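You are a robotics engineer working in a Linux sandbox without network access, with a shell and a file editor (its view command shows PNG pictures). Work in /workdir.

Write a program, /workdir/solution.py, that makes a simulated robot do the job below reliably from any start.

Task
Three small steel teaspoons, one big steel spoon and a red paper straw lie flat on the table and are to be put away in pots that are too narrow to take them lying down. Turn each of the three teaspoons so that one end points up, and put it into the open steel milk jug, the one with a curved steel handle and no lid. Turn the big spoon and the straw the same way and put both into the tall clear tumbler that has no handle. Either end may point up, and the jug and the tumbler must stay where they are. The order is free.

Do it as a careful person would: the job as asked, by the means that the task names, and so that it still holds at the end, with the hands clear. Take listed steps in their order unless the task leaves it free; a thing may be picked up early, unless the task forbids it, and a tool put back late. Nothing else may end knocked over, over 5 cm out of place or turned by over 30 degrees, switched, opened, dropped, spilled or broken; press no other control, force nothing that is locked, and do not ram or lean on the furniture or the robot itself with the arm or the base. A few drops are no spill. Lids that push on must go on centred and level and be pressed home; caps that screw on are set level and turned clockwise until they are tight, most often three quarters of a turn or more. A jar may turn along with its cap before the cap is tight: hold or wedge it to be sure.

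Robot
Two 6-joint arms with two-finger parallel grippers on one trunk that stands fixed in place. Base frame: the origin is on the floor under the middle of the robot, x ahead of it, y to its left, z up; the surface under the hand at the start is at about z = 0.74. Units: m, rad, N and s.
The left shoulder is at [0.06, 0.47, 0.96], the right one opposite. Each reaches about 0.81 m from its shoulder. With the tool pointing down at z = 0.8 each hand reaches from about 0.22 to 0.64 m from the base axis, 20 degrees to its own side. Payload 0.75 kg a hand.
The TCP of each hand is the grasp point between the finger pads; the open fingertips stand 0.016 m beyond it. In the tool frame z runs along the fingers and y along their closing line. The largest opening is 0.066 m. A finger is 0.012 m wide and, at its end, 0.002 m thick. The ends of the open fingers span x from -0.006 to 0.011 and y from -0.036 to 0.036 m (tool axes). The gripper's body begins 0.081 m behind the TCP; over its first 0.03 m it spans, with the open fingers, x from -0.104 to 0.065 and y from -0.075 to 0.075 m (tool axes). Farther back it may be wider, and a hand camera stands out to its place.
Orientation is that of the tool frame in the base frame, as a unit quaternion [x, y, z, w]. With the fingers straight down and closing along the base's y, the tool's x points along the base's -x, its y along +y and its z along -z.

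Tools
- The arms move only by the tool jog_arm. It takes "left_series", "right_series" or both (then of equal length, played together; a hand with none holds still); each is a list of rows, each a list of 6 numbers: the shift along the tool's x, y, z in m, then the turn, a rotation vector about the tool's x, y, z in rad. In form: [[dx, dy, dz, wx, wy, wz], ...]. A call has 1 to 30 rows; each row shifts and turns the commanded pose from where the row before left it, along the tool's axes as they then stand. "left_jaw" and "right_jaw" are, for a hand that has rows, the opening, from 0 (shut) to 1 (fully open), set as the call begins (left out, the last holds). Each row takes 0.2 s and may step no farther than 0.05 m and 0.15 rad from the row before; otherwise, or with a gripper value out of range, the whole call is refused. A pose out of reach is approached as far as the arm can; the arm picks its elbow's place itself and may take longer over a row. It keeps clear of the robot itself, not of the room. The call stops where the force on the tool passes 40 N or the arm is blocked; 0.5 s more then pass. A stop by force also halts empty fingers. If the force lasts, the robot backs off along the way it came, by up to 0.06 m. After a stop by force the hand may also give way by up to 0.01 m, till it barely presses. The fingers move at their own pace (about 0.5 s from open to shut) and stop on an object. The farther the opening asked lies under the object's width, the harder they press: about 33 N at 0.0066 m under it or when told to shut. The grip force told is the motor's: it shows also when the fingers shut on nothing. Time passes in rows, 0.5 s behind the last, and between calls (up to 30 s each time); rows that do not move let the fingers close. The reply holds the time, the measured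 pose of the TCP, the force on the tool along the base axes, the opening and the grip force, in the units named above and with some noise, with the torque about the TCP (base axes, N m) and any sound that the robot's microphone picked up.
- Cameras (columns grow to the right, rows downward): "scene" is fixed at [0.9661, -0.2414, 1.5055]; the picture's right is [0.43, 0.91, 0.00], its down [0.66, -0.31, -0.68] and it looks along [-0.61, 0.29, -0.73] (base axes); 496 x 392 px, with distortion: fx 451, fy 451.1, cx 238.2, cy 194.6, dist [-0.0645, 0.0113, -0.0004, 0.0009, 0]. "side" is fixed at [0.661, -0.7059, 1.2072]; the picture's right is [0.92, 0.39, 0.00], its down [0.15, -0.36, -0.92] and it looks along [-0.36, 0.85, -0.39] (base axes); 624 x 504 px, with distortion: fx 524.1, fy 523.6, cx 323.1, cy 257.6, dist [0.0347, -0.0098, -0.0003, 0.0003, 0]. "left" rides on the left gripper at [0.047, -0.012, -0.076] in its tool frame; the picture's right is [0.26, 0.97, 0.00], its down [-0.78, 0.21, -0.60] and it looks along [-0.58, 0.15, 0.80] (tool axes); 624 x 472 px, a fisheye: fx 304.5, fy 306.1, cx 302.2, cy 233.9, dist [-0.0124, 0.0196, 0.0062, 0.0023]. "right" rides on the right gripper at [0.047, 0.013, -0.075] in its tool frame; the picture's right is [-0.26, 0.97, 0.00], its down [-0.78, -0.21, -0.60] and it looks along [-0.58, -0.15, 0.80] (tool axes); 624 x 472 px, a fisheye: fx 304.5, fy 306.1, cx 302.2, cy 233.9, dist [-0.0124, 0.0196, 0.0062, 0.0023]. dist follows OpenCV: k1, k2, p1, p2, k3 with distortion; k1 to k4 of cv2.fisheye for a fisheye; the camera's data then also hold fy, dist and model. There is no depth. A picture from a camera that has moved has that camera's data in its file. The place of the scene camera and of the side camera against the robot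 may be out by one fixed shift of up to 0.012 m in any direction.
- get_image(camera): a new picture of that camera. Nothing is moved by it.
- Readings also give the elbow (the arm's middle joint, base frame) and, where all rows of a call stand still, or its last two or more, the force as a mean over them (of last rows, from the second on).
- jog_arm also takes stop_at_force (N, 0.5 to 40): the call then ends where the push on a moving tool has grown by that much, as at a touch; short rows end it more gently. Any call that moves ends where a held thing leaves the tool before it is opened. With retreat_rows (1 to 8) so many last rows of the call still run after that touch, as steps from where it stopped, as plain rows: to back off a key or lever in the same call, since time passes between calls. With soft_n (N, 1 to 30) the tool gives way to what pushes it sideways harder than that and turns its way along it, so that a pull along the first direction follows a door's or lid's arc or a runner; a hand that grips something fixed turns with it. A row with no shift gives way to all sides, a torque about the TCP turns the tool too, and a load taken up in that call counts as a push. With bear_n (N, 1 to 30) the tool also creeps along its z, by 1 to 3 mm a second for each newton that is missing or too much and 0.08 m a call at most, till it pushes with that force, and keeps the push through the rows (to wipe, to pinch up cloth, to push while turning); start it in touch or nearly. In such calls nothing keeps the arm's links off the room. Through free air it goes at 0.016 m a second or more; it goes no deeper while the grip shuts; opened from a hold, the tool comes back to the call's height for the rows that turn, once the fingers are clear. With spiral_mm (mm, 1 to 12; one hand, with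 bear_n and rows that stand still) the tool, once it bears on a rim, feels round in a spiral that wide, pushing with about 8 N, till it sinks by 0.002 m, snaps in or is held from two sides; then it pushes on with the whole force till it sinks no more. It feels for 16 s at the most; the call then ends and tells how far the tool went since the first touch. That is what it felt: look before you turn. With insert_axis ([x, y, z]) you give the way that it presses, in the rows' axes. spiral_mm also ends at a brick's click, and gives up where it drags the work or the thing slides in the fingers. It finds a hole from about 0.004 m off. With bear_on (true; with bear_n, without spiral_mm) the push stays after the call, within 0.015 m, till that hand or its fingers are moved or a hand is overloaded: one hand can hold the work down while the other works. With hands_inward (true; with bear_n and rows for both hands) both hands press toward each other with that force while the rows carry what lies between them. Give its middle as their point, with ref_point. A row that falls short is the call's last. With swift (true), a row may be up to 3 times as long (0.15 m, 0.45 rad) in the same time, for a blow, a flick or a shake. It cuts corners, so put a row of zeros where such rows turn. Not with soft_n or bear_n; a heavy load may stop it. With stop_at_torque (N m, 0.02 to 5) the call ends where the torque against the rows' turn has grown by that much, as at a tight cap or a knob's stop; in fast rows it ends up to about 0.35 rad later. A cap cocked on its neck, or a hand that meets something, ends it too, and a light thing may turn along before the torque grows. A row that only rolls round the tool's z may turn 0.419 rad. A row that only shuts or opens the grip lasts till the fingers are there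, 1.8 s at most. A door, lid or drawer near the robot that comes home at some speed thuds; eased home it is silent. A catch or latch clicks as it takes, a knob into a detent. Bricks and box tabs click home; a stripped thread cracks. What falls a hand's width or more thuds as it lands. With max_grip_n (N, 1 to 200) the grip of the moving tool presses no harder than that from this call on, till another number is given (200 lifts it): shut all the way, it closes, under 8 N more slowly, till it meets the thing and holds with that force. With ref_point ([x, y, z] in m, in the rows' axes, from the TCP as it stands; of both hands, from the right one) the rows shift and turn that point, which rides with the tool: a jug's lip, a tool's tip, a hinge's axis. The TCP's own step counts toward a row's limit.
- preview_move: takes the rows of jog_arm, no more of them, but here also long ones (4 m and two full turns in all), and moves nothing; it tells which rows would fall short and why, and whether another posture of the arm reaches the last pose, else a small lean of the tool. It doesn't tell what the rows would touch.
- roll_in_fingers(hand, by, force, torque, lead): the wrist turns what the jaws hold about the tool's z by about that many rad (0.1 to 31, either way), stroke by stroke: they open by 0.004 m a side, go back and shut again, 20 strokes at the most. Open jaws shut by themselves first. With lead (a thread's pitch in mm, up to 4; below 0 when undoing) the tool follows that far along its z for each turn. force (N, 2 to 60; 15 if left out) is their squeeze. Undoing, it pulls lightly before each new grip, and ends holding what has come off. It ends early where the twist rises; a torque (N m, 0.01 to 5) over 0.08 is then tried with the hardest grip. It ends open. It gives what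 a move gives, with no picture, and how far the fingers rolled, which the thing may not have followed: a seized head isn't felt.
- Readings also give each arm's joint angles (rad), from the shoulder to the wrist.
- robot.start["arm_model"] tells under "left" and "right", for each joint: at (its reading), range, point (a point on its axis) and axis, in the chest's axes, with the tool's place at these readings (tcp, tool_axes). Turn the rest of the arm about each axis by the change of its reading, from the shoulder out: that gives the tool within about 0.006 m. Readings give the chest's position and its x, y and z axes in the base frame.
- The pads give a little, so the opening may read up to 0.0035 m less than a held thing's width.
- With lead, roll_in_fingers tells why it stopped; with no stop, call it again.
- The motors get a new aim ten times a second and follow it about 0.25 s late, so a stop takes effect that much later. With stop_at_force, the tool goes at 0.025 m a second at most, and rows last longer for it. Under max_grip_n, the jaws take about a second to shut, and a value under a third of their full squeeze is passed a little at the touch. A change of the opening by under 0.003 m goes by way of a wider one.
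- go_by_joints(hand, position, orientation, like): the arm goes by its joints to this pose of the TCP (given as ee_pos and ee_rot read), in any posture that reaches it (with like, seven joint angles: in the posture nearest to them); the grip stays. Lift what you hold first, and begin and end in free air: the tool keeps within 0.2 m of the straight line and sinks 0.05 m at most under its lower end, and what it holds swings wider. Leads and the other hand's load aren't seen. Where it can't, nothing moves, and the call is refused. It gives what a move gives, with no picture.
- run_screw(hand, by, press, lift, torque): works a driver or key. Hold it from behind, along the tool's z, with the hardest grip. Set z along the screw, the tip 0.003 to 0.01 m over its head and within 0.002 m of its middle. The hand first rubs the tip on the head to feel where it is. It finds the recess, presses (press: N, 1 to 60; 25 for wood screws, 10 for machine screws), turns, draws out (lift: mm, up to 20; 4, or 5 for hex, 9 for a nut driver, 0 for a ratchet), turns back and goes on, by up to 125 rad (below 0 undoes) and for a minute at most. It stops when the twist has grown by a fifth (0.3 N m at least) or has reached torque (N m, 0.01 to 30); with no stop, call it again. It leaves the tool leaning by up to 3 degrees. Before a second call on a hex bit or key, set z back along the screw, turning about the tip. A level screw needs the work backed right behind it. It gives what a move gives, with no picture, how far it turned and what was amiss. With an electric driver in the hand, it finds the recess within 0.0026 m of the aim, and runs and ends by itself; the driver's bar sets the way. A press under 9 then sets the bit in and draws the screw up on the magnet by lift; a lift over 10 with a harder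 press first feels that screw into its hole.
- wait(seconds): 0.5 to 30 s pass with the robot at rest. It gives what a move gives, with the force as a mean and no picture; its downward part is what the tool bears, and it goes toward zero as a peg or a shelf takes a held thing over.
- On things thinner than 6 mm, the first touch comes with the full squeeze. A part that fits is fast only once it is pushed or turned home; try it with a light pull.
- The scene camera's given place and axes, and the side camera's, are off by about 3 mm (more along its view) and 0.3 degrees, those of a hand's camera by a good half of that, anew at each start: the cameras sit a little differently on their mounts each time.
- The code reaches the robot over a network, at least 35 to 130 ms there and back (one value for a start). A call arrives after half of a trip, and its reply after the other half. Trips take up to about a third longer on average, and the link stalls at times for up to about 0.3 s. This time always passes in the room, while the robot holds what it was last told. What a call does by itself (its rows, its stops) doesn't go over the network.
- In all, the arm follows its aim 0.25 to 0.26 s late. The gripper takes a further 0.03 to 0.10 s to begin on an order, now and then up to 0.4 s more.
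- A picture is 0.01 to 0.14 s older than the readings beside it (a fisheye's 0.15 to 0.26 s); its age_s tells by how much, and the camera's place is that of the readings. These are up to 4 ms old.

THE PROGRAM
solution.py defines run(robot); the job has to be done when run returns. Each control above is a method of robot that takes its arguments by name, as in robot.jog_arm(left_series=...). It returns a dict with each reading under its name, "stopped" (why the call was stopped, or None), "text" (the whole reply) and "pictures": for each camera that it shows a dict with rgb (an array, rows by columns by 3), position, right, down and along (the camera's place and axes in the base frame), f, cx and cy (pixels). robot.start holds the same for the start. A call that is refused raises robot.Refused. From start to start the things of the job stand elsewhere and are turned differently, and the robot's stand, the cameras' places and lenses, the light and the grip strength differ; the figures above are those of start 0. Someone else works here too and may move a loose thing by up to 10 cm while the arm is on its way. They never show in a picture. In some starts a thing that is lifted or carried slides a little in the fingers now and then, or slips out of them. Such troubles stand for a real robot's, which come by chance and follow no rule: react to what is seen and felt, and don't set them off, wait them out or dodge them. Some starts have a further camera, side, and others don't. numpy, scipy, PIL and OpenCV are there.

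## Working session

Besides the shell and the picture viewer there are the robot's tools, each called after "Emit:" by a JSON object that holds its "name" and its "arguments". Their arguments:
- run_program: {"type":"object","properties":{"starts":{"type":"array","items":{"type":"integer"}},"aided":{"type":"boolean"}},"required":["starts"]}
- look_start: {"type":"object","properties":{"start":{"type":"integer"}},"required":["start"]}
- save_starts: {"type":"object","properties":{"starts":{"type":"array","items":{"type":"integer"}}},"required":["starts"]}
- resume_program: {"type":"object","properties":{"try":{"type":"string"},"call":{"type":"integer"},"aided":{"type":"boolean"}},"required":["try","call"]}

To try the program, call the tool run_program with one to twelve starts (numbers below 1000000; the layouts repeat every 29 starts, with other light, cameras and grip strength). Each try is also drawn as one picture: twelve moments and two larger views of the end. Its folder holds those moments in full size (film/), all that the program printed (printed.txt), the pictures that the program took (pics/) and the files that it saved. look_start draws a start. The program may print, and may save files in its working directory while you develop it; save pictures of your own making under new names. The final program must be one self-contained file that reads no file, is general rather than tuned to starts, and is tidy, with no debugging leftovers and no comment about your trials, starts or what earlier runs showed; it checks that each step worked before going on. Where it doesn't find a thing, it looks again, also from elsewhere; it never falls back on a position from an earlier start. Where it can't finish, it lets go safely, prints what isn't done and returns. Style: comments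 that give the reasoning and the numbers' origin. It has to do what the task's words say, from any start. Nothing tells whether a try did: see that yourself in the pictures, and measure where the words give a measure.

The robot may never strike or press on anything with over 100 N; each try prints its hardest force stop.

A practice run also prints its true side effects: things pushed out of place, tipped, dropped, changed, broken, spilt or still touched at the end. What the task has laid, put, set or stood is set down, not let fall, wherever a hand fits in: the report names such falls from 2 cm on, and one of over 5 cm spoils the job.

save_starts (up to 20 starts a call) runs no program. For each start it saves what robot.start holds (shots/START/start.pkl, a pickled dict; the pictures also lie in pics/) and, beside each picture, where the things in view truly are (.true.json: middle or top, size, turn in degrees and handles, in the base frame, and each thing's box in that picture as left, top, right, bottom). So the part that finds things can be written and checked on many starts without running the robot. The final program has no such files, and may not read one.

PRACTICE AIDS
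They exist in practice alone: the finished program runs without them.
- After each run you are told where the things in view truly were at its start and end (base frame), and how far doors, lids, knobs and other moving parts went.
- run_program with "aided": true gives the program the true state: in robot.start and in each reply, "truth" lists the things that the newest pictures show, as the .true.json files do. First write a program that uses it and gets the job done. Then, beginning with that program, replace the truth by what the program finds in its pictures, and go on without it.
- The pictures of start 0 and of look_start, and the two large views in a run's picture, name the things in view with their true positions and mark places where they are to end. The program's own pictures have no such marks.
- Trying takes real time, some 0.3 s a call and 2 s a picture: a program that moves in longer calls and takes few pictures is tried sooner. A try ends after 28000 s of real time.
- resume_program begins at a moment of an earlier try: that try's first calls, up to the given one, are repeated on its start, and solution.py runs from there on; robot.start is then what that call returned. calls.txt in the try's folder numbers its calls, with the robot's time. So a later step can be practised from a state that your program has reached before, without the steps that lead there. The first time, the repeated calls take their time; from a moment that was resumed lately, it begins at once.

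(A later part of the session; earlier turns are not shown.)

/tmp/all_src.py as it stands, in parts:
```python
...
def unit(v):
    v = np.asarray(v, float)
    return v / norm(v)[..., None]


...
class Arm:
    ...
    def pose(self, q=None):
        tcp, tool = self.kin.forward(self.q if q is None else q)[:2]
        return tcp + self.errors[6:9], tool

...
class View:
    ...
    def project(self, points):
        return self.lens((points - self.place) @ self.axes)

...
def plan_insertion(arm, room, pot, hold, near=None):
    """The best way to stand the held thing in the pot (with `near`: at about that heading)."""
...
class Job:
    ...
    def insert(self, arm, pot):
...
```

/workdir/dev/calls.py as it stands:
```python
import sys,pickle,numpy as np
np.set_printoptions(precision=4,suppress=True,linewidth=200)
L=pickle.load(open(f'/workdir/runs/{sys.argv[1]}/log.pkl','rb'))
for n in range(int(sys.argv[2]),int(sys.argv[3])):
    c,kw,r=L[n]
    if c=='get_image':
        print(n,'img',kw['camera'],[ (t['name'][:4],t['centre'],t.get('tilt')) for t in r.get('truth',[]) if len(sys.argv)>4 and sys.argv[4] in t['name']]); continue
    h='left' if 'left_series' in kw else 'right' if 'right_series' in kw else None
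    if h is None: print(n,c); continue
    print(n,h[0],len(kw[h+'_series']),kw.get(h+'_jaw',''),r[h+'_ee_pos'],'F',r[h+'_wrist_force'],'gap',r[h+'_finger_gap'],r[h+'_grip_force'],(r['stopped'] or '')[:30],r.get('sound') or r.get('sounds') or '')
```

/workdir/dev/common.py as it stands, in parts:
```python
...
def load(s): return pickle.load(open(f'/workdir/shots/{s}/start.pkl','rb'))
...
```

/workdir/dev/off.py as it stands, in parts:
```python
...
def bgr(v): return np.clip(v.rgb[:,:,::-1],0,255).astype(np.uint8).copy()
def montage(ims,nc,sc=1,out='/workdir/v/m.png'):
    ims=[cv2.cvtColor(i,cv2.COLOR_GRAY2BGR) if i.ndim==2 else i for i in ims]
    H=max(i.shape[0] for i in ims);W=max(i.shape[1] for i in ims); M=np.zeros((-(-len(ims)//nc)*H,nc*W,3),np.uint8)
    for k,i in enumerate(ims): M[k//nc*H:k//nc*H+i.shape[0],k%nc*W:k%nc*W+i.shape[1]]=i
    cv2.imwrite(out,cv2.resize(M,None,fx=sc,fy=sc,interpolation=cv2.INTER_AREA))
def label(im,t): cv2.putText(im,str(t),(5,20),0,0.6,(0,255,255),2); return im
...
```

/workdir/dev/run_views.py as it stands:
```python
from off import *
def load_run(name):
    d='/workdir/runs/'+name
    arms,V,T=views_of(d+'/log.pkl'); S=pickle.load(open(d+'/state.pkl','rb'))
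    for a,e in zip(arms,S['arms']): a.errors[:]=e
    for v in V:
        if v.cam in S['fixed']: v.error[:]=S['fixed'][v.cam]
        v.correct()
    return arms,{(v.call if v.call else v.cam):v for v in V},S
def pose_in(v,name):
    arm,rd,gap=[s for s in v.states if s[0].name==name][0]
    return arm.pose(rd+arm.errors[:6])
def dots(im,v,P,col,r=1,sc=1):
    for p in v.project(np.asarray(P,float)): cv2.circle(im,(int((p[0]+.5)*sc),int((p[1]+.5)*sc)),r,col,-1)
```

Emit:
{"name": "run_program", "arguments": {"starts": [0,11,26,9], "aided": true}}

```text
start 0: the program ran to its end; ended at 1344 s after 630 calls; force stops 0; side effects: none; picture: runs/009_start0/film.png
truly, at the start (base frame, m): teaspoon middle [0.381, -0.025, 0.747], turned -176.0 degrees; steel milk jug middle [0.605, 0.108, 0.796], turned 116.0 degrees; teaspoon middle [0.377, 0.102, 0.747], turned 24.0 degrees; teaspoon middle [0.412, 0.302, 0.747], turned 61.0 degrees; dessert spoon middle [0.34, -0.096, 0.749], turned 176.0 degrees; tall tumbler middle [0.628, -0.042, 0.798], turned 97.0 degrees; paper straw middle [0.496, -0.194, 0.743], turned 15.0 degrees; frother switch middle [0.525, -0.36, 0.769], slid to 0.0 (shut 0.0, open 0.008); battery milk frother middle [0.525, -0.349, 0.753], turned -90.0 degrees
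truly, at the end (base frame, m): teaspoon middle [0.612, 0.088, 0.807], turned 156.0 degrees; steel milk jug middle [0.606, 0.108, 0.796], turned 116.0 degrees; teaspoon middle [0.617, 0.092, 0.809], turned 172.0 degrees; teaspoon middle [0.625, 0.088, 0.811], turned 163.0 degrees; dessert spoon middle [0.609, -0.049, 0.832], turned 23.0 degrees; tall tumbler middle [0.628, -0.042, 0.798], turned 97.0 degrees; paper straw middle [0.602, -0.041, 0.839], turned 35.0 degrees; frother switch middle [0.525, -0.36, 0.769], slid to 0.0 (shut 0.0, open 0.008); battery milk frother middle [0.525, -0.349, 0.753], turned -90.0 degrees; frother whisk middle [0.525, -0.48, 0.753], turned to -0.0 degrees (shut 0.0, open 360.0)
truly, parts that move: frother switch slides from 0 (shut) to 8 (open) mm: 0 at the start, 0 to 0 on the way, 0 at the end; frother whisk turns from 0 (shut) to 360 (open) degrees: -0 at the start, -0 to -0 on the way, -0 at the end; moka pot lid turns from 0 (shut) to 112 (open) degrees: -0 at the start, -0 to -0 on the way, -0 at the end
the left arm stopped: stopped in row 4 (left hand): the held thing left the tool; the commanded pose is now the measured one
the fingers closed on no teaspoon
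the right arm stopped: stopped in row 9 (right hand): the held thing left the tool; the commanded pose is now the measured one
the big spoon isn't where it was
the big spoon isn't where it was
the teaspoon isn't where it was
the right arm stopped: stopped in row 8 (right hand): the held thing left the tool; the commanded pose is now the measured one
the big spoon slipped out of the fingers
Not done: 1 x teaspoon not seen to go into the jug; 1 x big spoon not seen to go into the tumbler

start 11: the program ran to its end; ended at 1185 s after 540 calls; force stops 0; side effects: none; picture: runs/009_start11/film.png
truly, at the start (base frame, m): teaspoon middle [0.329, 0.012, 0.747], turned -2.0 degrees; steel milk jug middle [0.478, 0.08, 0.795], turned 0.0 degrees; teaspoon middle [0.301, 0.08, 0.747], turned 13.0 degrees; teaspoon middle [0.339, 0.213, 0.747], turned -44.0 degrees; dessert spoon middle [0.242, -0.101, 0.749], turned 14.0 degrees; tall tumbler middle [0.488, -0.054, 0.798], turned -156.0 degrees; paper straw middle [0.334, -0.272, 0.743], turned -29.0 degrees
truly, at the end (base frame, m): teaspoon middle [0.47, 0.071, 0.81], turned 162.0 degrees; steel milk jug middle [0.478, 0.08, 0.795], turned 0.0 degrees; teaspoon middle [0.301, 0.08, 0.747], turned 13.0 degrees; teaspoon middle [0.475, 0.074, 0.811], turned -178.0 degrees; dessert spoon middle [0.242, -0.101, 0.749], turned 14.0 degrees; tall tumbler middle [0.488, -0.054, 0.798], turned -156.0 degrees; paper straw middle [0.509, -0.05, 0.836], turned 16.0 degrees; frother switch middle [0.475, -0.36, 0.769], slid to 0.0 (shut 0.0, open 0.008); battery milk frother middle [0.475, -0.349, 0.753], turned -90.0 degrees; frother whisk middle [0.475, -0.48, 0.753], turned to -0.0 degrees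 (shut 0.0, open 360.0); jar lid middle [0.681, 0.408, 0.863], turned 8.0 degrees
truly, parts that move: frother switch slides from 0 (shut) to 8 (open) mm: 0 at the start, 0 to 0 on the way, 0 at the end; frother whisk turns from 0 (shut) to 360 (open) degrees: -0 at the start, -0 to -0 on the way, -0 at the end; moka pot lid turns from 0 (shut) to 112 (open) degrees: -0 at the start, -0 to -0 on the way, -0 at the end; hot plate dial turns from -170 (shut) to 0 (open) degrees: -170 at the start, -170 to -170 on the way, -170 at the end
the teaspoon isn't seen in the jug
the teaspoon isn't where it was
the teaspoon isn't where it was
the fingers closed on no straw
the teaspoon isn't where it was
the teaspoon isn't where it was
the teaspoon isn't where it was
the teaspoon isn't where it was
Not done: 2 x teaspoon not seen to go into the jug; 1 x big spoon not seen to go into the tumbler; a teaspoon lies on the table

start 26: the program ran to its end; ended at 954 s after 424 calls; force stops 0; side effects: none; picture: runs/009_start26/film.png
truly, at the start (base frame, m): teaspoon middle [0.343, 0.033, 0.747], turned -13.0 degrees; steel milk jug middle [0.503, 0.112, 0.795], turned 145.0 degrees; teaspoon middle [0.303, 0.169, 0.747], turned -176.0 degrees; teaspoon middle [0.277, 0.243, 0.747], turned 24.0 degrees; dessert spoon middle [0.205, 0.025, 0.749], turned -94.0 degrees; tall tumbler middle [0.558, -0.041, 0.798], turned -36.0 degrees; paper straw middle [0.423, -0.2, 0.743], turned 175.0 degrees; frother switch middle [0.475, -0.31, 0.769], slid to 0.0 (shut 0.0, open 0.008); battery milk frother middle [0.475, -0.299, 0.753], turned -90.0 degrees; coffee funnel basket middle [0.692, 0.354, 0.8], turned -33.0 degrees; jar lid middle [0.681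, 0.458, 0.863], turned 8.0 degrees; espresso cup middle [0.63, -0.17, 0.768], turned -120.0 degrees; wooden grounds cup middle [0.687, 0.351, 0.778], turned -70.0 degrees; coffee bean jar middle [0.681, 0.458, 0.805], turned 8.0 degrees
truly, at the end (base frame, m): teaspoon middle [0.534, 0.093, 0.809], turned 138.0 degrees; steel milk jug middle [0.503, 0.112, 0.795], turned 145.0 degrees; teaspoon middle [0.508, 0.124, 0.813], turned -135.0 degrees; teaspoon middle [0.524, 0.086, 0.811], turned 105.0 degrees; dessert spoon middle [0.204, 0.025, 0.749], turned -93.0 degrees; tall tumbler middle [0.558, -0.041, 0.798], turned -36.0 degrees; paper straw middle [0.566, -0.021, 0.836], turned 66.0 degrees; frother switch middle [0.475, -0.31, 0.769], slid to 0.0 (shut 0.0, open 0.008); frother whisk middle [0.475, -0.43, 0.753], turned to -0.0 degrees (shut 0.0, open 360.0); battery milk frother middle [0.475, -0.299, 0.753], turned -90.0 degrees
truly, parts that move: frother switch slides from 0 (shut) to 8 (open) mm: 0 at the start, 0 to 0 on the way, 0 at the end; frother whisk turns from 0 (shut) to 360 (open) degrees: -0 at the start, -0 to -0 on the way, -0 at the end; moka pot lid turns from 0 (shut) to 112 (open) degrees: -0 at the start, -0 to -0 on the way, -0 at the end; hot plate dial turns from -170 (shut) to 0 (open) degrees: -170 at the start, -170 to -170 on the way, -170 at the end
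the left arm stopped: stopped in row 1 (left hand): the held thing left the tool; the commanded pose is now the measured one
the big spoon isn't where it was
the fingers closed on no big spoon
Not done: 1 x big spoon not seen to go into the tumbler; a big spoon lies on the table

start 9: the program ran to its end; ended at 820 s after 388 calls; force stops 0; side effects: none; picture: runs/009_start9/film.png
truly, at the start (base frame, m): teaspoon middle [0.32, -0.04, 0.747], turned 0.0 degrees; steel milk jug middle [0.478, 0.03, 0.795], turned 0.0 degrees; teaspoon middle [0.329, 0.038, 0.747], turned -28.0 degrees; teaspoon middle [0.406, 0.212, 0.747], turned 107.0 degrees; dessert spoon middle [0.278, -0.134, 0.749], turned 0.0 degrees; tall tumbler middle [0.556, -0.127, 0.798], turned 7.0 degrees; paper straw middle [0.357, -0.242, 0.743], turned -14.0 degrees; frother switch middle [0.475, -0.41, 0.769], slid to 0.0 (shut 0.0, open 0.008); battery milk frother middle [0.475, -0.399, 0.753], turned -90.0 degrees; espresso cup middle [0.63, -0.27, 0.768], turned -120.0 degrees; coffee funnel basket middle [0.692, 0.254, 0.8], turned -33.0 degrees
truly, at the end (base frame, m): teaspoon middle [0.455, 0.014, 0.812], turned 110.0 degrees; steel milk jug middle [0.478, 0.03, 0.795], turned 0.0 degrees; teaspoon middle [0.457, 0.02, 0.811], turned 108.0 degrees; teaspoon middle [0.457, 0.01, 0.812], turned 124.0 degrees; dessert spoon middle [0.576, -0.126, 0.831], turned -179.0 degrees; tall tumbler middle [0.556, -0.127, 0.798], turned 7.0 degrees; paper straw middle [0.632, -0.11, 0.815], turned 12.0 degrees; frother switch middle [0.475, -0.41, 0.769], slid to 0.0 (shut 0.0, open 0.008); battery milk frother middle [0.475, -0.399, 0.753], turned -90.0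 degrees; frother whisk middle [0.475, -0.53, 0.753], turned to -0.0 degrees (shut 0.0, open 360.0); jar lid middle [0.681, 0.358, 0.863], turned 8.0 degrees
truly, parts that move: frother switch slides from 0 (shut) to 8 (open) mm: 0 at the start, 0 to 0 on the way, 0 at the end; frother whisk turns from 0 (shut) to 360 (open) degrees: -0 at the start, -0 to -0 on the way, -0 at the end; moka pot lid turns from 0 (shut) to 112 (open) degrees: -0 at the start, -0 to -0 on the way, -0 at the end; hot plate dial turns from -170 (shut) to 0 (open) degrees: -170 at the start, -170 to -170 on the way, -170 at the end
the teaspoon isn't seen in the jug
the teaspoon isn't seen in the jug
Not done: 2 x teaspoon not seen to go into the jug
```

```bash
cd /workdir; cat > dev/o.sh <<'E'
#!/bin/bash
# compact trace
grep -v -E "Job.(survey|sight_pot|pick|insert|lay) None|sight_from_above True" /workdir/runs/$1/out.txt | sed -E 's/^[0-9]+ //; s/teaspoon/t/g; s/big spoon/B/g; s/straw/S/g; s/ +/ /g; s/\[ /[/g; s/0\.([0-9])/.\1/g; s/find_things/F/; s/plan_insertion.*h(-?[0-9]+).*/I\1/; s/; the commanded pose.*//; s/sight_hold/H/; s/fit_rim/rim/; s/news_in_mouth/news/;s/plan_pick <plan/P/' | cut -c1-230 | awk '{if($2=="F"||$2=="calibrate"||$0~/SETBACK/) printf "\n%s",$0; else {$1=""; printf " |%s",$0}} END{print ""}'
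E
chmod +x dev/o.sh; dev/o.sh 009_start0; dev/o.sh 009_start9
```

```text
45 calibrate .800 | rim [.314 [.615 .092] 5.200] | rim [.154 [.63 -.041] .000]
45 F [<t [.415 .301] 61 s.59> <S [.498 -.191] 16 s.57> <t [.382 .102] 24 s.55> <t [.382 -.024] 184 s.45> <B [.34 -.095] 176 s.33>] | P 1.6 left [-.05 .279 0. 0. ] True>
49 F [<t [.415 .304] 62 s.58>] | I-10 | H [<hold tip [-112.177 0. 49.922] pitch 18.1> .745] | rim [.286 [.616 .093] 5.200] | I-10 | news .076 | P 2.3 left [-.05 .14 0. 0. ] True>
77 F [<t [.38 .104] 24 s.70> <t [.399 -.019] 183 s.33>] | I-10 | H [<hold tip [-118.759 0. 28.338] pitch 8.2> .735] | rim [.290 [.617 .093] 5.200] | I-10 | news .090 | P 4.1 right [.017 -.175 0. 0. ] False>
105 F [<t [.382 -.023] 183 s.55>] | plan_laying <t [.36 .035] 270 s.00> | P 1.6 left [-.05 .279 0. 0. ] True>
123 F [<t [.364 .038] 270 s.67>] | I-10 | H [<hold tip [-112.72 0. 47.828] pitch 17.2> .735] | rim [.265 [.616 .092] 5.200] | I-10
141 Job.insert SETBACK the left arm stopped: stopped in row 4 (left hand): the held thing left the tool | rim [.192 [.615 .092] 4.988] | rim [.138 [.627 -.041] .000]
187 F [<S [.496 -.192] 15 s.56> <t [.365 -.096] 175 s.33>] | P 4.0 right [.004 0. 3.142 0. ] False>
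190 F [<t [.365 -.094] 175 s.34>]
195 Job.pick SETBACK the fingers closed on no t | P 4.0 right [.004 0. 3.142 0. ] False>
201 F [<t [.351 -.164] 192 s.39>] | Job.sight_from_above False | P 4.3 right [-.023 0. 3.142 0. ] False>
204 F [<t [.351 -.164] 187 s.31>]
211 Job.pick SETBACK the right arm stopped: stopped in row 9 (right hand): the held thing left the tool | rim [.268 [.616 .092] 5.013] | rim [.173 [.629 -.042] .000]
256 F [<S [.499 -.191] 15 s.59> <B [.339 -.163] 186 s.31>] | P 1.3 right [-.074 .14 0. 0. ] True>
259 F []
259 Job.sight_from_above SETBACK the B isn't where it was | rim [.258 [.615 .091] 5.013] | rim [.134 [.63 -.041] .000]
301 F [<S [.499 -.191] 15 s.59> <B [.339 -.161] 184 s.40>] | P 1.0 right [-.055 0. 0. 0. ] True>
304 F [<S [.498 -.191] 16 s.71>] | I20 | H [<hold tip [-151.991 0. 9.536] pitch .6> .796] | rim [.203 [.632 -.044] .000] | I20 | news .112 | P 1.6 right [-.062 .279 0. 0. ] True>
330 F [<t [.367 -.16 ] 6 s.29>]
330 Job.sight_from_above SETBACK the B isn't where it was | rim [.201 [.615 .092] 5.059] | rim [.118 [.629 -.042] .000]
373 F [<t [.362 -.159] 183 s.32>] | P 4.0 right [-.023 0. 3.142 0. ] False>
376 F [<t [.363 -.158] 184 s.31>] | plan_laying <t [.39 -.07] 292 s.00> | P 1.7 left [-.05 .279 0. 0. ] True>
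393 F [<B [.41 -.095] 296 s.61>]
393 Job.sight_from_above SETBACK the t isn't where it was | rim [.253 [.615 .091] 5.013] | rim [.136 [.627 -.041] .000]
435 F [<B [.408 -.092] 298 s.60>] | P 1.2 right [-.051 0. 0. 0. ] True>
438 F [<B [.41 -.093] 296 s.60>]
445 Job.pick SETBACK the right arm stopped: stopped in row 8 (right hand): the held thing left the tool | rim [.244 [.615 .091] 5.059] | rim [.103 [.629 -.041] .000]
490 F [<B [.403 -.096] 292 s.51>] | P 1.2 right [-.051 0. 0. 0. ] True>
493 F [<B [.405 -.097] 291 s.48>] | I20
502 Job.insert SETBACK the B slipped out of the fingers | rim [.191 [.615 .092] 5.106] | rim [.117 [.629 -.04 ] .000]
546 F [] | rim [.264 [.615 .091] 5.013] | rim [.143 [.629 -.041] .000]
589 F [] | rim [.247 [.615 .091] 5.013] | rim [.110 [.629 -.042] .000]
631 F [] | 413

45 calibrate .842 | rim [.299 [.458 .032] 3.153] | rim [.238 [.552 -.124] .000]
45 F [<t [.406 .214] 107 s.62> <t [.319 -.038] 1 s.55> <S [.354 -.239] 167 s.49> <t [.33 .04] 332 s.44> <B [.278 -.132] 1 s.42>] | P 2.1 left [-.05 0. 0. 0. ] True>
49 F [<t [.404 .215] 108 s.62>] | I-75 | H [<hold tip [-128. 0. 11.389] pitch .1> .736] | rim [.280 [.455 .03 ] 3.153] | I-75 | news .015 | P 2.6 left [-.05 .14 0. 0. ] True>
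75 F [<t [.318 -.037] 1 s.61> <t [.328 .039] 336 s.57> <t [.268 -.129] 0 s.31>] | I-75 | H [<hold tip [-126.846 0. 28.304] pitch 7.7> .756] | rim [.217 [.455 .03 ] 3.153] | I-75 | news .005
97 Job.insert SETBACK the t isn't seen in the jug | rim [.204 [.458 .031] 3.106] | rim [.156 [.554 -.125] .000]
140 F [<S [.353 -.24 ] 167 s.52> <B [.281 -.132] 0 s.44> <t [.329 .04 ] 333 s.41>] | P 3.4 left [-.05 0. 0. 0. ] True>
144 F [<t [.328 .041] 333 s.69>] | I-70 | H [<hold tip [-125.957 0. 7.452] pitch -1.5> .777] | rim [.242 [.456 .03 ] 3.106] | I-70 | news .011
166 Job.insert SETBACK the t isn't seen in the jug | rim [.275 [.458 .031] 3.106] | rim [.253 [.554 -.124] .000]
209 F [<S [.353 -.239] 346 s.50> <B [.279 -.13 ] 1 s.36>] | P 3.0 right [-.026 0. 0. 0. ] True>
212 F [<B [.284 -.136] 2 s.42>] | I10 | H [<hold tip [-119.914 0. 3.892] pitch -2.2> .825] | rim [.296 [.555 -.124] .000] | I10 | news .155 | P .8 right [.055 0. 3.142 0. ] True>
238 F [<S [.356 -.241] 346 s.68>] | I10 | H [<hold tip [-151.973 0. 12.798] pitch 1.1> .798] | rim [.268 [.556 -.125] .000] | I10 | news .113 | rim [.274 [.458 .032] 3.153] | rim [.173 [.553 -.125] .000]
303 F [] | rim [.189 [.457 .032] 3.059] | rim [.093 [.681 .213] .000]
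345 F [] | rim [.273 [.458 .032] 3.153] | rim [.181 [.553 -.124] .000]
388 F [] | 272
```

View /workdir/runs/009_start9/film.png

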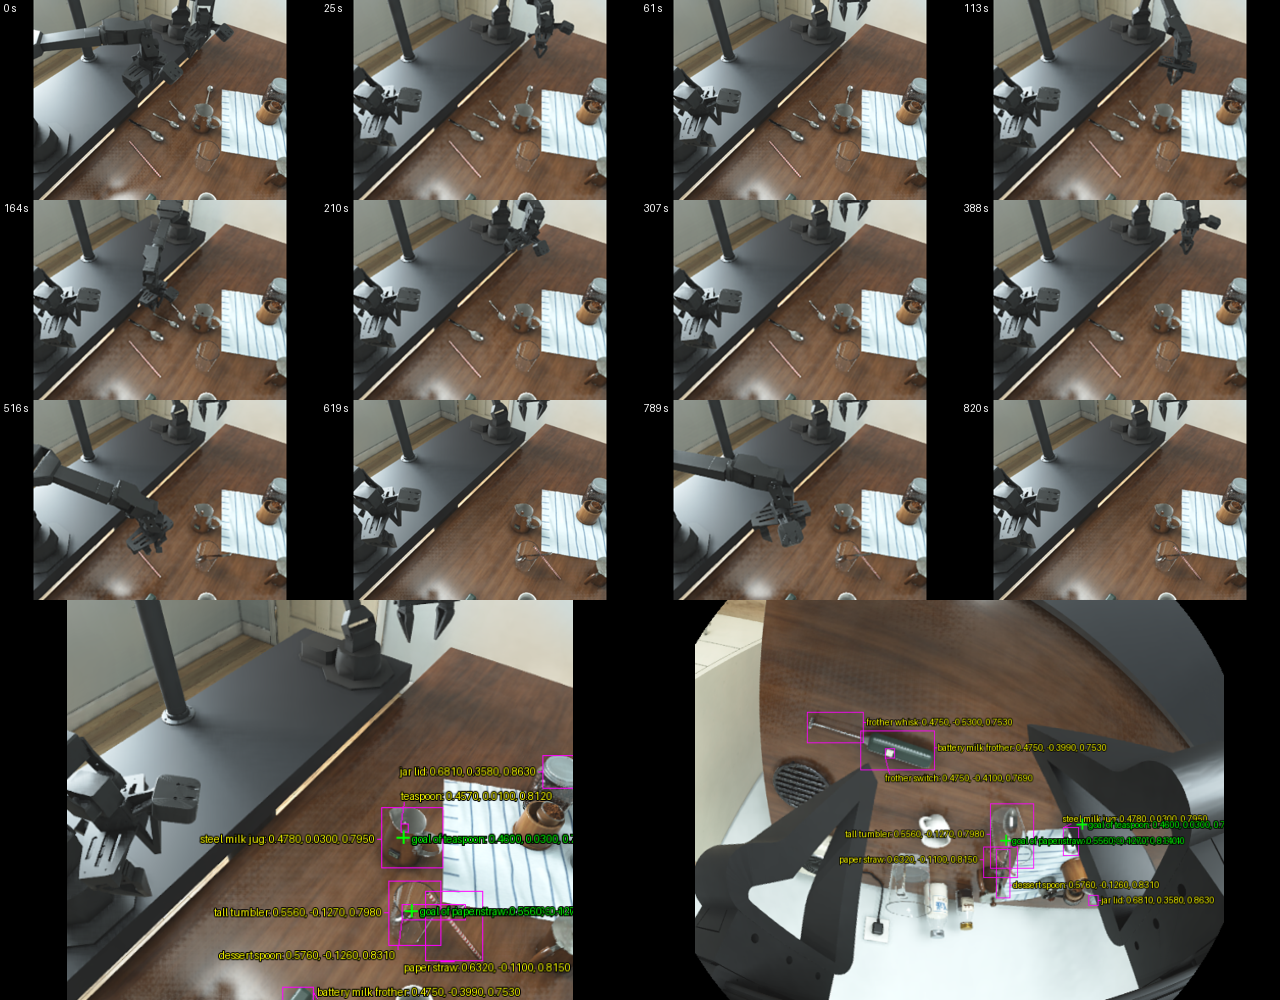

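```bash
cd /workdir; dev/o.sh 009_start11 | cut -c1-330; dev/o.sh 009_start26 | cut -c1-330; python3 dev/calls.py 009_start9 246 262 straw
```

```text
45 calibrate .847 | rim [.349 [.455 .078] 3.106] | rim [.210 [.484 -.055] .000]
45 F [<S [.329 -.273] 151 s.65> <t [.336 .21 ] 317 s.56> <t [.327 .01 ] 357 s.39> <t [.3 .079] 13 s.39>] | P 1.8 left [-.05 .14 0. 0. ] True>
49 F [<t [.335 .216] 318 s.65>] | I-10 | H [<hold tip [-127.086 0. 26.914] pitch 6.9> .715] | rim [.223 [.456 .076] 3.106] | I-10 | news .023 | P 1.9 left [-.05 .14 0. 0. ] True>
75 F [<t [.322 .013] -2 s.69> <t [.296 .08 ] 14 s.57>] | I-10 | H [<hold tip [-123.121 0. 49.604] pitch 18.7> .669] | rim [.142 [.457 .076] 3.106] | I-10 | news .007
97 Job.insert SETBACK the t isn't seen in the jug | rim [.246 [.456 .077] 3.106] | rim [.178 [.484 -.056] .000]
140 F [<S [.328 -.273] 151 s.58> <t [.297 .08 ] 14 s.30>] | P 3.7 left [.004 0. 3.142 0. ] False>
144 F []
144 Job.sight_from_above SETBACK the t isn't where it was | rim [.230 [.456 .077] 2.966] | rim [.190 [.485 -.056] .000]
186 F [<S [.331 -.274] 151 s.55> <t [.296 .078] 13 s.43>] | P 3.7 left [.004 0. 3.142 0. ] False>
190 F []
190 Job.sight_from_above SETBACK the t isn't where it was | rim [.281 [.455 .078] 3.106] | rim [.193 [.484 -.055] .000]
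231 F [<S [.33 -.273] 151 s.51> <t [.298 .079] 14 s.40>] | P .7 right [-.055 0. 0. 0. ] True>
234 F [<S [.33 -.275] 151 s.78>]
239 Job.pick SETBACK the fingers closed on no S | P .7 right [-.055 0. 0. 0. ] True>
245 F [<S [.277 -.306] 151 s.59>] | Job.sight_from_above False | P .7 right [-.055 0. 0. 0. ] True>
248 F [<S [.279 -.308] 151 s.73>] | I15 | H [<hold tip [-157.806 0. 15.634] pitch 2.8> .817] | rim [.173 [.484 -.057] .000] | I15 | news .087 | P 3.8 left [-.05 0. 0. 0. ] True>
275 F [<t [.296 .081] 13 s.61>] | P 3.7 left [.004 0. 3.142 0. ] False>
278 F []
278 Job.sight_from_above SETBACK the t isn't where it was | rim [.243 [.456 .078] 3.106] | rim [.147 [.484 -.055] .000]
320 F [<t [.297 .08 ] 13 s.30>] | P 3.7 left [.004 0. 3.142 0. ] False>
324 F []
324 Job.sight_from_above SETBACK the t isn't where it was | rim [.237 [.456 .078] 3.106] | rim [.191 [.484 -.057] .000]
366 F [<t [.297 .078] 13 s.44>] | P 3.7 left [.004 0. 3.142 0. ] False>
370 F []
370 Job.sight_from_above SETBACK the t isn't where it was | rim [.270 [.454 .078] 3.013] | rim [.174 [.485 -.055] .000]
411 F [<t [.296 .078] 13 s.39>] | P 3.7 left [.004 0. 3.142 0. ] False>
414 F []
414 Job.sight_from_above SETBACK the t isn't where it was | rim [.231 [.455 .078] 3.059] | rim [.136 [.484 -.056] .000]
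456 F [<t [.296 .08 ] 13 s.29>] | rim [.260 [.455 .078] 3.013] | rim [.180 [.484 -.057] .000]
499 F [<t [.297 .078] 13 s.41>] | rim [.273 [.455 .078] 3.106] | rim [.182 [.485 -.055] .000]
541 F [<t [.295 .078] 13 s.43>] | 441

45 calibrate .846 | rim [.340 [.517 .104] 5.741] | rim [.216 [.557 -.037] .000]
45 F [<S [.421 -.196] 175 s.61> <t [.278 .245] 24 s.56> <t [.304 .171] 185 s.55> <t [.343 .036] 347 s.52> <B [.205 .026] 266 s.44>] | P 3.6 left [.004 0. 0. 0. ] False>
49 F [<t [.276 .242] 24 s.52> <t [.3 .169] 185 s.31>] | plan_laying <t [.33 .245] 202 s.00> | P 1.5 left [-.05 .279 0. 0. ] True>
65 F [<t [.303 .172] 186 s.67> <t [.331 .249] 202 s.64>] | I-70 | H [<hold tip [-118.815 0. 43.753] pitch 16.6> .774] | rim [.255 [.517 .105] 5.741] | I-70 | news .026 | P 1.9 left [-.05 .14 0. 0. ] True>
93 F [<t [.305 .17 ] 186 s.64>] | I-70
102 Job.insert SETBACK the left arm stopped: stopped in row 1 (left hand): the held thing left the tool | rim [.216 [.518 .103] 5.459] | rim [.176 [.557 -.038] .000]
146 F [<S [.422 -.197] 355 s.60> <B [.205 .026] 264 s.45> <t [.345 .034] 349 s.41> <t [.382 .075] 7 s.38>] | P 2.7 left [-.05 .419 0. 0. ] True>
150 F [<t [.342 .032] 349 s.58> <t [.376 .071] 12 s.48>] | I-70 | H [<hold tip [-106.084 0. 67.84 ] pitch 27.9> .780] | rim [.215 [.519 .104] 5.459] | I-70 | news .024 | P 1.5 left [-.05 .279 0. 0. ] True>
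176 F [<t [.376 .072] 11 s.52>] | I-70 | H [<hold tip [-117.927 0. 42.881] pitch 14.8> .725] | rim [.174 [.518 .106] 5.459] | I-70 | news .065 | P 7.7 left [.005 -.175 3.142 .419] False>
202 F [<B [.203 .025] 263 s.40>] | P 7.8 left [-.013 -.175 3.142 .419] False>
205 F [<t [.202 .019] 262 s.31>]
205 Job.sight_from_above SETBACK the B isn't where it was | rim [.201 [.518 .104] 5.600] | rim [.182 [.556 -.037] .000]
247 F [<S [.423 -.197] 175 s.60> <B [.204 .025] 265 s.41>] | P .7 right [.055 0. 3.142 0. ] True>
250 F [<S [.421 -.197] 175 s.72>] | I65 | H [<hold tip [-157.771 0. 17.258] pitch 3.1> .828] | rim [.108 [.556 -.041] .000] | I65 | news .087 | P 7.9 left [-.013 -.175 3.142 .419] False>
277 F [<B [.202 .025] 264 s.35>] | P 8.5 left [-.031 .175 0. -.419] False>
280 F [<B [.203 .023] 267 s.47>] | P 9.0 left [-.048 .175 0. -.419] False>
283 F [<B [.203 .021] 268 s.47>] | P 9.5 left [-.066 .175 0. -.419] False>
286 F [<B [.203 .021] 268 s.51>]
292 Job.pick SETBACK the fingers closed on no B | P 9.5 left [-.066 .175 0. -.419] False>
298 F [<B [.202 .02 ] 268 s.53>] | rim [.228 [.518 .104] 5.506] | rim [.188 [.557 -.037] .000]
339 F [<B [.203 .025] 266 s.42>] | rim [.202 [.519 .102] 5.413] | rim [.181 [.557 -.039] .000]
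381 F [<B [.203 .026] 266 s.44>] | rim [.185 [.519 .103] 5.319] | rim [.174 [.556 -.037] .000]
424 F [<B [.203 .025] 266 s.43>] | 356
246 l 14 1.0 [0.5023, 0.0066, 1.0429] F [-19.2, 18.1, -8.2] gap 0.0658 0.1  
247 wait
248 img left [('pape', [0.532, -0.125, 0.999], 84)]
249 r 3  [0.5539, -0.1162, 1.046] F [-12.4, -11.0, 1.4] gap 0.0045 25.4  
250 wait
251 img left [('pape', [0.569, -0.122, 0.999], 84)]
252 r 1  [0.5553, -0.1166, 1.0418] F [-12.0, -10.4, 0.5] gap 0.0045 25.1  
253 r 3  [0.5546, -0.1174, 1.0179] F [2.8, 1.6, 6.6] gap 0.0044 24.8  
254 r 10  [0.5542, -0.1176, 0.9488] F [-4.8, -6.1, 15.8] gap 0.0044 24.8  
255 r 10  [0.5545, -0.1177, 0.9153] F [1.2, -1.5, 19.7] gap 0.0045 24.6  
256 r 2 0.3333333333333333 [0.5507, -0.1215, 0.8845] F [3.2, 2.4, 3.1] gap 0.0215 0.1  
257 r 10  [0.5506, -0.1154, 1.0237] F [-1.6, 0.7, -10.5] gap 0.0215 0.1  
258 wait
259 img left [('pape', [0.632, -0.11, 0.815], 66)]
260 l 14  [0.2726, 0.3986, 1.041] F [8.9, -4.3, 4.2] gap 0.0658 0.0  
261 r 25  [0.2703, -0.4012, 1.0367] F [10.5, 4.8, 4.5] gap 0.0215 0.0  
```

```bash
cd /workdir; cat > dev/desc.py <<'E'
import sys,pickle,numpy as np
np.set_printoptions(precision=3,suppress=True,linewidth=200)
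for name in sys.argv[1:]:
    L=pickle.load(open(f'/workdir/runs/{name}/log.pkl','rb')); S=pickle.load(open(f'/workdir/runs/{name}/state.pkl','rb'))
    for e in S['ev']:
        if e[0]!='sight_hold': continue
        o=f"{name[4:]} {e[1]} {e[4]['kind'][:3]}"
        for c,kw,r in L[e[1]:]:
            if c!='jog_arm': break
            h='left' if 'left_series' in kw else 'right'
            o+=f" | {r[h+'_ee_pos'][2]*1000:.0f} {r[h+'_wrist_force'][2]:.0f}N"+('o' if h+'_jaw' in kw else '')
        print(o)
E
python3 dev/desc.py 009_start{0,9,11,26}; python3 dev/calls.py 009_start0 123 143 tea;  python3 dev/calls.py 009_start0 436 446 des; python3 dev/calls.py 009_start0 492 503 des;  python3 dev/calls.py 009_start26 92 103 tea
```

```text
start0 64 tea | 1014 -1N | 992 6N | 900 3N | 873 6N | 874 6No | 1008 -8N
start0 92 tea | 1013 0N | 989 4N | 901 5N | 874 4N | 874 4No | 1005 -6N
start0 137 tea | 1013 -0N | 989 5N | 902 5N | 889 -2N | 888 -2No | 923 -8N
start0 318 str | 1050 4N | 1028 6N | 930 5N | 903 7N | 903 -0No | 1036 -8N
start9 63 tea | 1010 -1N | 987 5N | 898 5N | 869 8N | 868 -0No | 1006 -9N
start9 89 tea | 1010 -0N | 990 6N | 901 6N | 872 6N | 872 1No | 1008 -8N
start9 158 tea | 1008 6N | 984 6N | 897 7N | 874 7N | 874 0No | 1006 -8N
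start9 226 big | 1009 6N | 986 5N | 900 6N | 876 6N | 877 5No | 1006 -10N
start9 252 str | 1042 0N | 1018 7N | 949 16N | 915 20N | 884 3No | 1024 -10N
start11 63 tea | 1024 0N | 1001 4N | 911 5N | 883 6N | 882 5No | 1023 -8N
start11 89 tea | 1025 -8N | 1002 5N | 916 5N | 888 5N | 887 4No | 1026 -8N
start11 262 str | 1046 -9N | 1028 6N | 932 5N | 909 6N | 909 -0No | 1052 -8N
start26 80 tea | 1022 -2N | 999 5N | 910 5N | 886 5N | 885 4No | 1017 -8N
start26 164 tea | 1018 -1N | 995 4N | 909 5N | 884 5N | 882 5No | 1014 -8N
start26 190 tea | 1020 5N | 996 5N | 925 12N | 924 32N | 872 5No | 1002 -8N
start26 264 str | 1046 -6N | 1026 6N | 934 4N | 906 4N | 905 4No | 1043 -8N
123 l 1 0.42424242424242425 [0.3612, 0.0948, 0.8928] F [-9.1, 8.2, 0.8] gap 0.0276 0.0  
124 l 7  [0.3624, 0.0963, 0.7934] F [1.4, -3.6, 5.1] gap 0.0276 0.0  
125 l 9  [0.3627, 0.0911, 0.756] F [-13.0, 16.2, 12.6] gap 0.0285 1.5  
126 l 1  [0.3626, 0.091, 0.756] F [-6.0, 6.2, -0.8] gap 0.0279 0.2  
127 l 2 0.0 [0.3635, 0.0913, 0.756] F [-1.3, 0.8, 0.3] gap 0.0079 33.5  
128 l 2  [0.3623, 0.0959, 0.7622] F [9.2, -11.5, -9.6] gap 0.0079 32.6  
129 l 9  [0.3638, 0.0954, 0.8912] F [-0.9, 0.2, -8.2] gap 0.0079 32.4  
130 l 20  [0.583, 0.0982, 1.022] F [-13.0, 12.7, 0.5] gap 0.0079 33.1  
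131 r 16 1.0 [0.5705, -0.0336, 1.0033] F [-22.1, -14.1, -2.9] gap 0.0659 0.1  
132 wait
133 img right [('teas', [0.592, 0.098, 0.972], 86), ('teas', [0.617, 0.091, 0.809], 67), ('teas', [0.626, 0.089, 0.811], 72), ('stri', [0.784, 0.279, 0.741], None)]
134 l 3  [0.617, 0.0917, 1.017] F [-15.0, 12.2, -1.2] gap 0.0079 33.5  
135 wait
136 img right [('teas', [0.625, 0.093, 0.966], 86), ('teas', [0.617, 0.091, 0.809], 67), ('teas', [0.626, 0.089, 0.811], 72), ('stri', [0.784, 0.279, 0.741], None)]
137 l 1  [0.6175, 0.0921, 1.0132] F [-14.1, 14.6, -0.3] gap 0.0079 33.4  
138 l 3  [0.617, 0.0922, 0.9894] F [1.7, -2.5, 5.3] gap 0.0079 32.8  
139 l 9  [0.613, 0.0907, 0.9016] F [2.6, -0.7, 5.3] gap 0.0078 33.3  
140 l 6  [0.611, 0.0916, 0.8888] F [-5.2, 3.2, -1.8] gap 0.0 25.4 stopped in row 4 (left hand):  
141 l 2 0.3333333333333333 [0.6107, 0.092, 0.8881] F [-3.6, 2.2, -2.5] gap 0.022 0.0  
142 l 4  [0.6101, 0.0926, 0.9232] F [-1.0, 0.9, -7.9] gap 0.022 0.1  
436 wait
437 img right [('dess', [0.404, -0.094, 0.749], 14)]
438 r 1 0.42424242424242425 [0.3878, -0.0509, 0.896] F [-9.3, -9.7, -0.3] gap 0.0281 0.0  
439 r 7  [0.3886, -0.0508, 0.7986] F [2.7, 4.5, 5.7] gap 0.0281 0.0  
440 r 9  [0.3833, -0.0449, 0.757] F [-4.7, -7.2, 9.6] gap 0.0286 1.9  
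441 r 1  [0.3833, -0.045, 0.7571] F [0.4, 0.5, -3.4] gap 0.0282 0.5  
442 r 2 0.0 [0.3836, -0.045, 0.7573] F [-1.5, -0.9, -0.1] gap 0.01 32.9  
443 r 2  [0.3847, -0.0501, 0.7635] F [14.5, 17.7, -9.3] gap 0.01 33.3  
444 r 9  [0.3882, -0.0493, 0.8613] F [3.2, 3.5, 6.0] gap 0.0002 26.0 stopped in row 8 (right hand): 
445 r 2 0.3333333333333333 [0.3883, -0.0492, 0.8607] F [0.9, -0.2, -0.6] gap 0.0217 0.1  
492 img right [('dess', [0.4, -0.097, 0.749], 17)]
493 r 1 0.42424242424242425 [0.3855, -0.0502, 0.8988] F [-6.4, -9.3, -0.8] gap 0.0277 0.1  
494 r 7  [0.3871, -0.0494, 0.7989] F [2.6, 3.2, 6.0] gap 0.0277 0.1  
495 r 9  [0.3818, -0.0496, 0.757] F [3.6, 4.1, 10.0] gap 0.0278 0.2  
496 r 1  [0.3819, -0.0496, 0.7572] F [-3.1, -4.3, -2.7] gap 0.0277 0.0  
497 r 2 0.0 [0.3819, -0.0494, 0.7574] F [-2.2, -3.2, -0.1] gap 0.01 33.2  
498 r 2  [0.3841, -0.0518, 0.7646] F [-1.7, -2.3, -8.5] gap 0.01 32.8  
499 r 9  [0.3841, -0.0521, 0.891] F [-0.7, -0.7, -9.2] gap 0.01 32.7  
500 r 30  [0.6008, -0.0923, 1.016] F [15.8, 19.1, -4.4] gap 0.0012 33.1  
501 r 10  [0.6032, -0.0588, 1.0406] F [15.8, 15.7, -5.9] gap 0.0012 33.1  
502 r 2 0.3333333333333333 [0.6033, -0.0589, 1.0413] F [0.9, 0.6, 1.7] gap 0.0223 0.0  
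92 img left [('teas', [0.343, 0.033, 0.747], 0), ('teas', [0.303, 0.169, 0.747], 0), ('teas', [0.524, 0.088, 0.811], 74), ('stri', [0.734, 0.329, 0.741], None)]
93 l 1 0.42424242424242425 [0.358, 0.1786, 0.8999] F [4.6, -5.2, -2.1] gap 0.0276 0.0  
94 l 7  [0.3593, 0.1754, 0.8002] F [2.3, -1.7, 5.1] gap 0.0276 0.0  
95 l 9  [0.3565, 0.1781, 0.7589] F [-11.0, 9.9, 7.1] gap 0.0274 0.2  
96 l 1  [0.3572, 0.1774, 0.76] F [-6.5, 6.2, -2.2] gap 0.0279 0.1  
97 l 2 0.0 [0.3577, 0.177, 0.7601] F [3.1, -2.4, 0.1] gap 0.0083 27.0  
98 l 2  [0.3591, 0.1759, 0.7707] F [-1.9, -0.6, -9.8] gap 0.0082 27.0  
99 l 9  [0.3605, 0.1774, 0.897] F [0.0, -0.5, -9.2] gap 0.0083 26.9  
100 l 30  [0.4486, 0.1022, 0.9921] F [15.7, -8.6, -4.7] gap 0.0 21.2  
101 l 8  [0.4499, 0.1026, 0.993] F [-1.1, -1.0, 0.0] gap 0.0 20.6 stopped in row 1 (left hand):  
102 l 2 0.3333333333333333 [0.4496, 0.103, 0.992] F [3.8, 0.2, 1.0] gap 0.0222 0.1  
```

```bash
cd /workdir; cat > dev/t_prof.py <<'E'
import sys; sys.path.insert(0,'/workdir/dev')
from run_views import *
ims=[]
for name,idx in (('008_start6',(1,3)),('009_start9',(0,1,3)),('009_start0',(1,2)),('009_start26',(1,))):
  arms,V,S=load_run(name)
  E=[e for e in S['ev'] if e[0]=='sight_hold']
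  for k in idx:
    e=E[k]; v=V[e[1]-1]; h='left' if v.cam=='right' else 'right'; tcp,tool=pose_in(v,h); d=e[3][0]
    way=unit(d['tip']-d['top']); up=np.cross(way,[0,1,0]); up*=-np.sign(up[2])
    a,b=np.meshgrid(np.arange(-0.01,0.2,0.00013),np.arange(0.016,-0.012,-0.00013))
    P=tcp+(d['top']+a[...,None]*way+b[...,None]*up)@tool.T
    px=v.project(P).astype(np.float32); im=cv2.remap(bgr(v),px[...,0],px[...,1],cv2.INTER_CUBIC)
    im[int(0.022/0.00013)]=(0,255,0)
    for x in np.arange(0,0.2,0.01): im[-15:,int((x+0.01)/0.00013)]=(0,255,255)
    ims.append(label(im,name+' %d'%e[1]))
montage(ims,1,0.9)
E
python3 dev/t_prof.py
```

```text
(no output)
```

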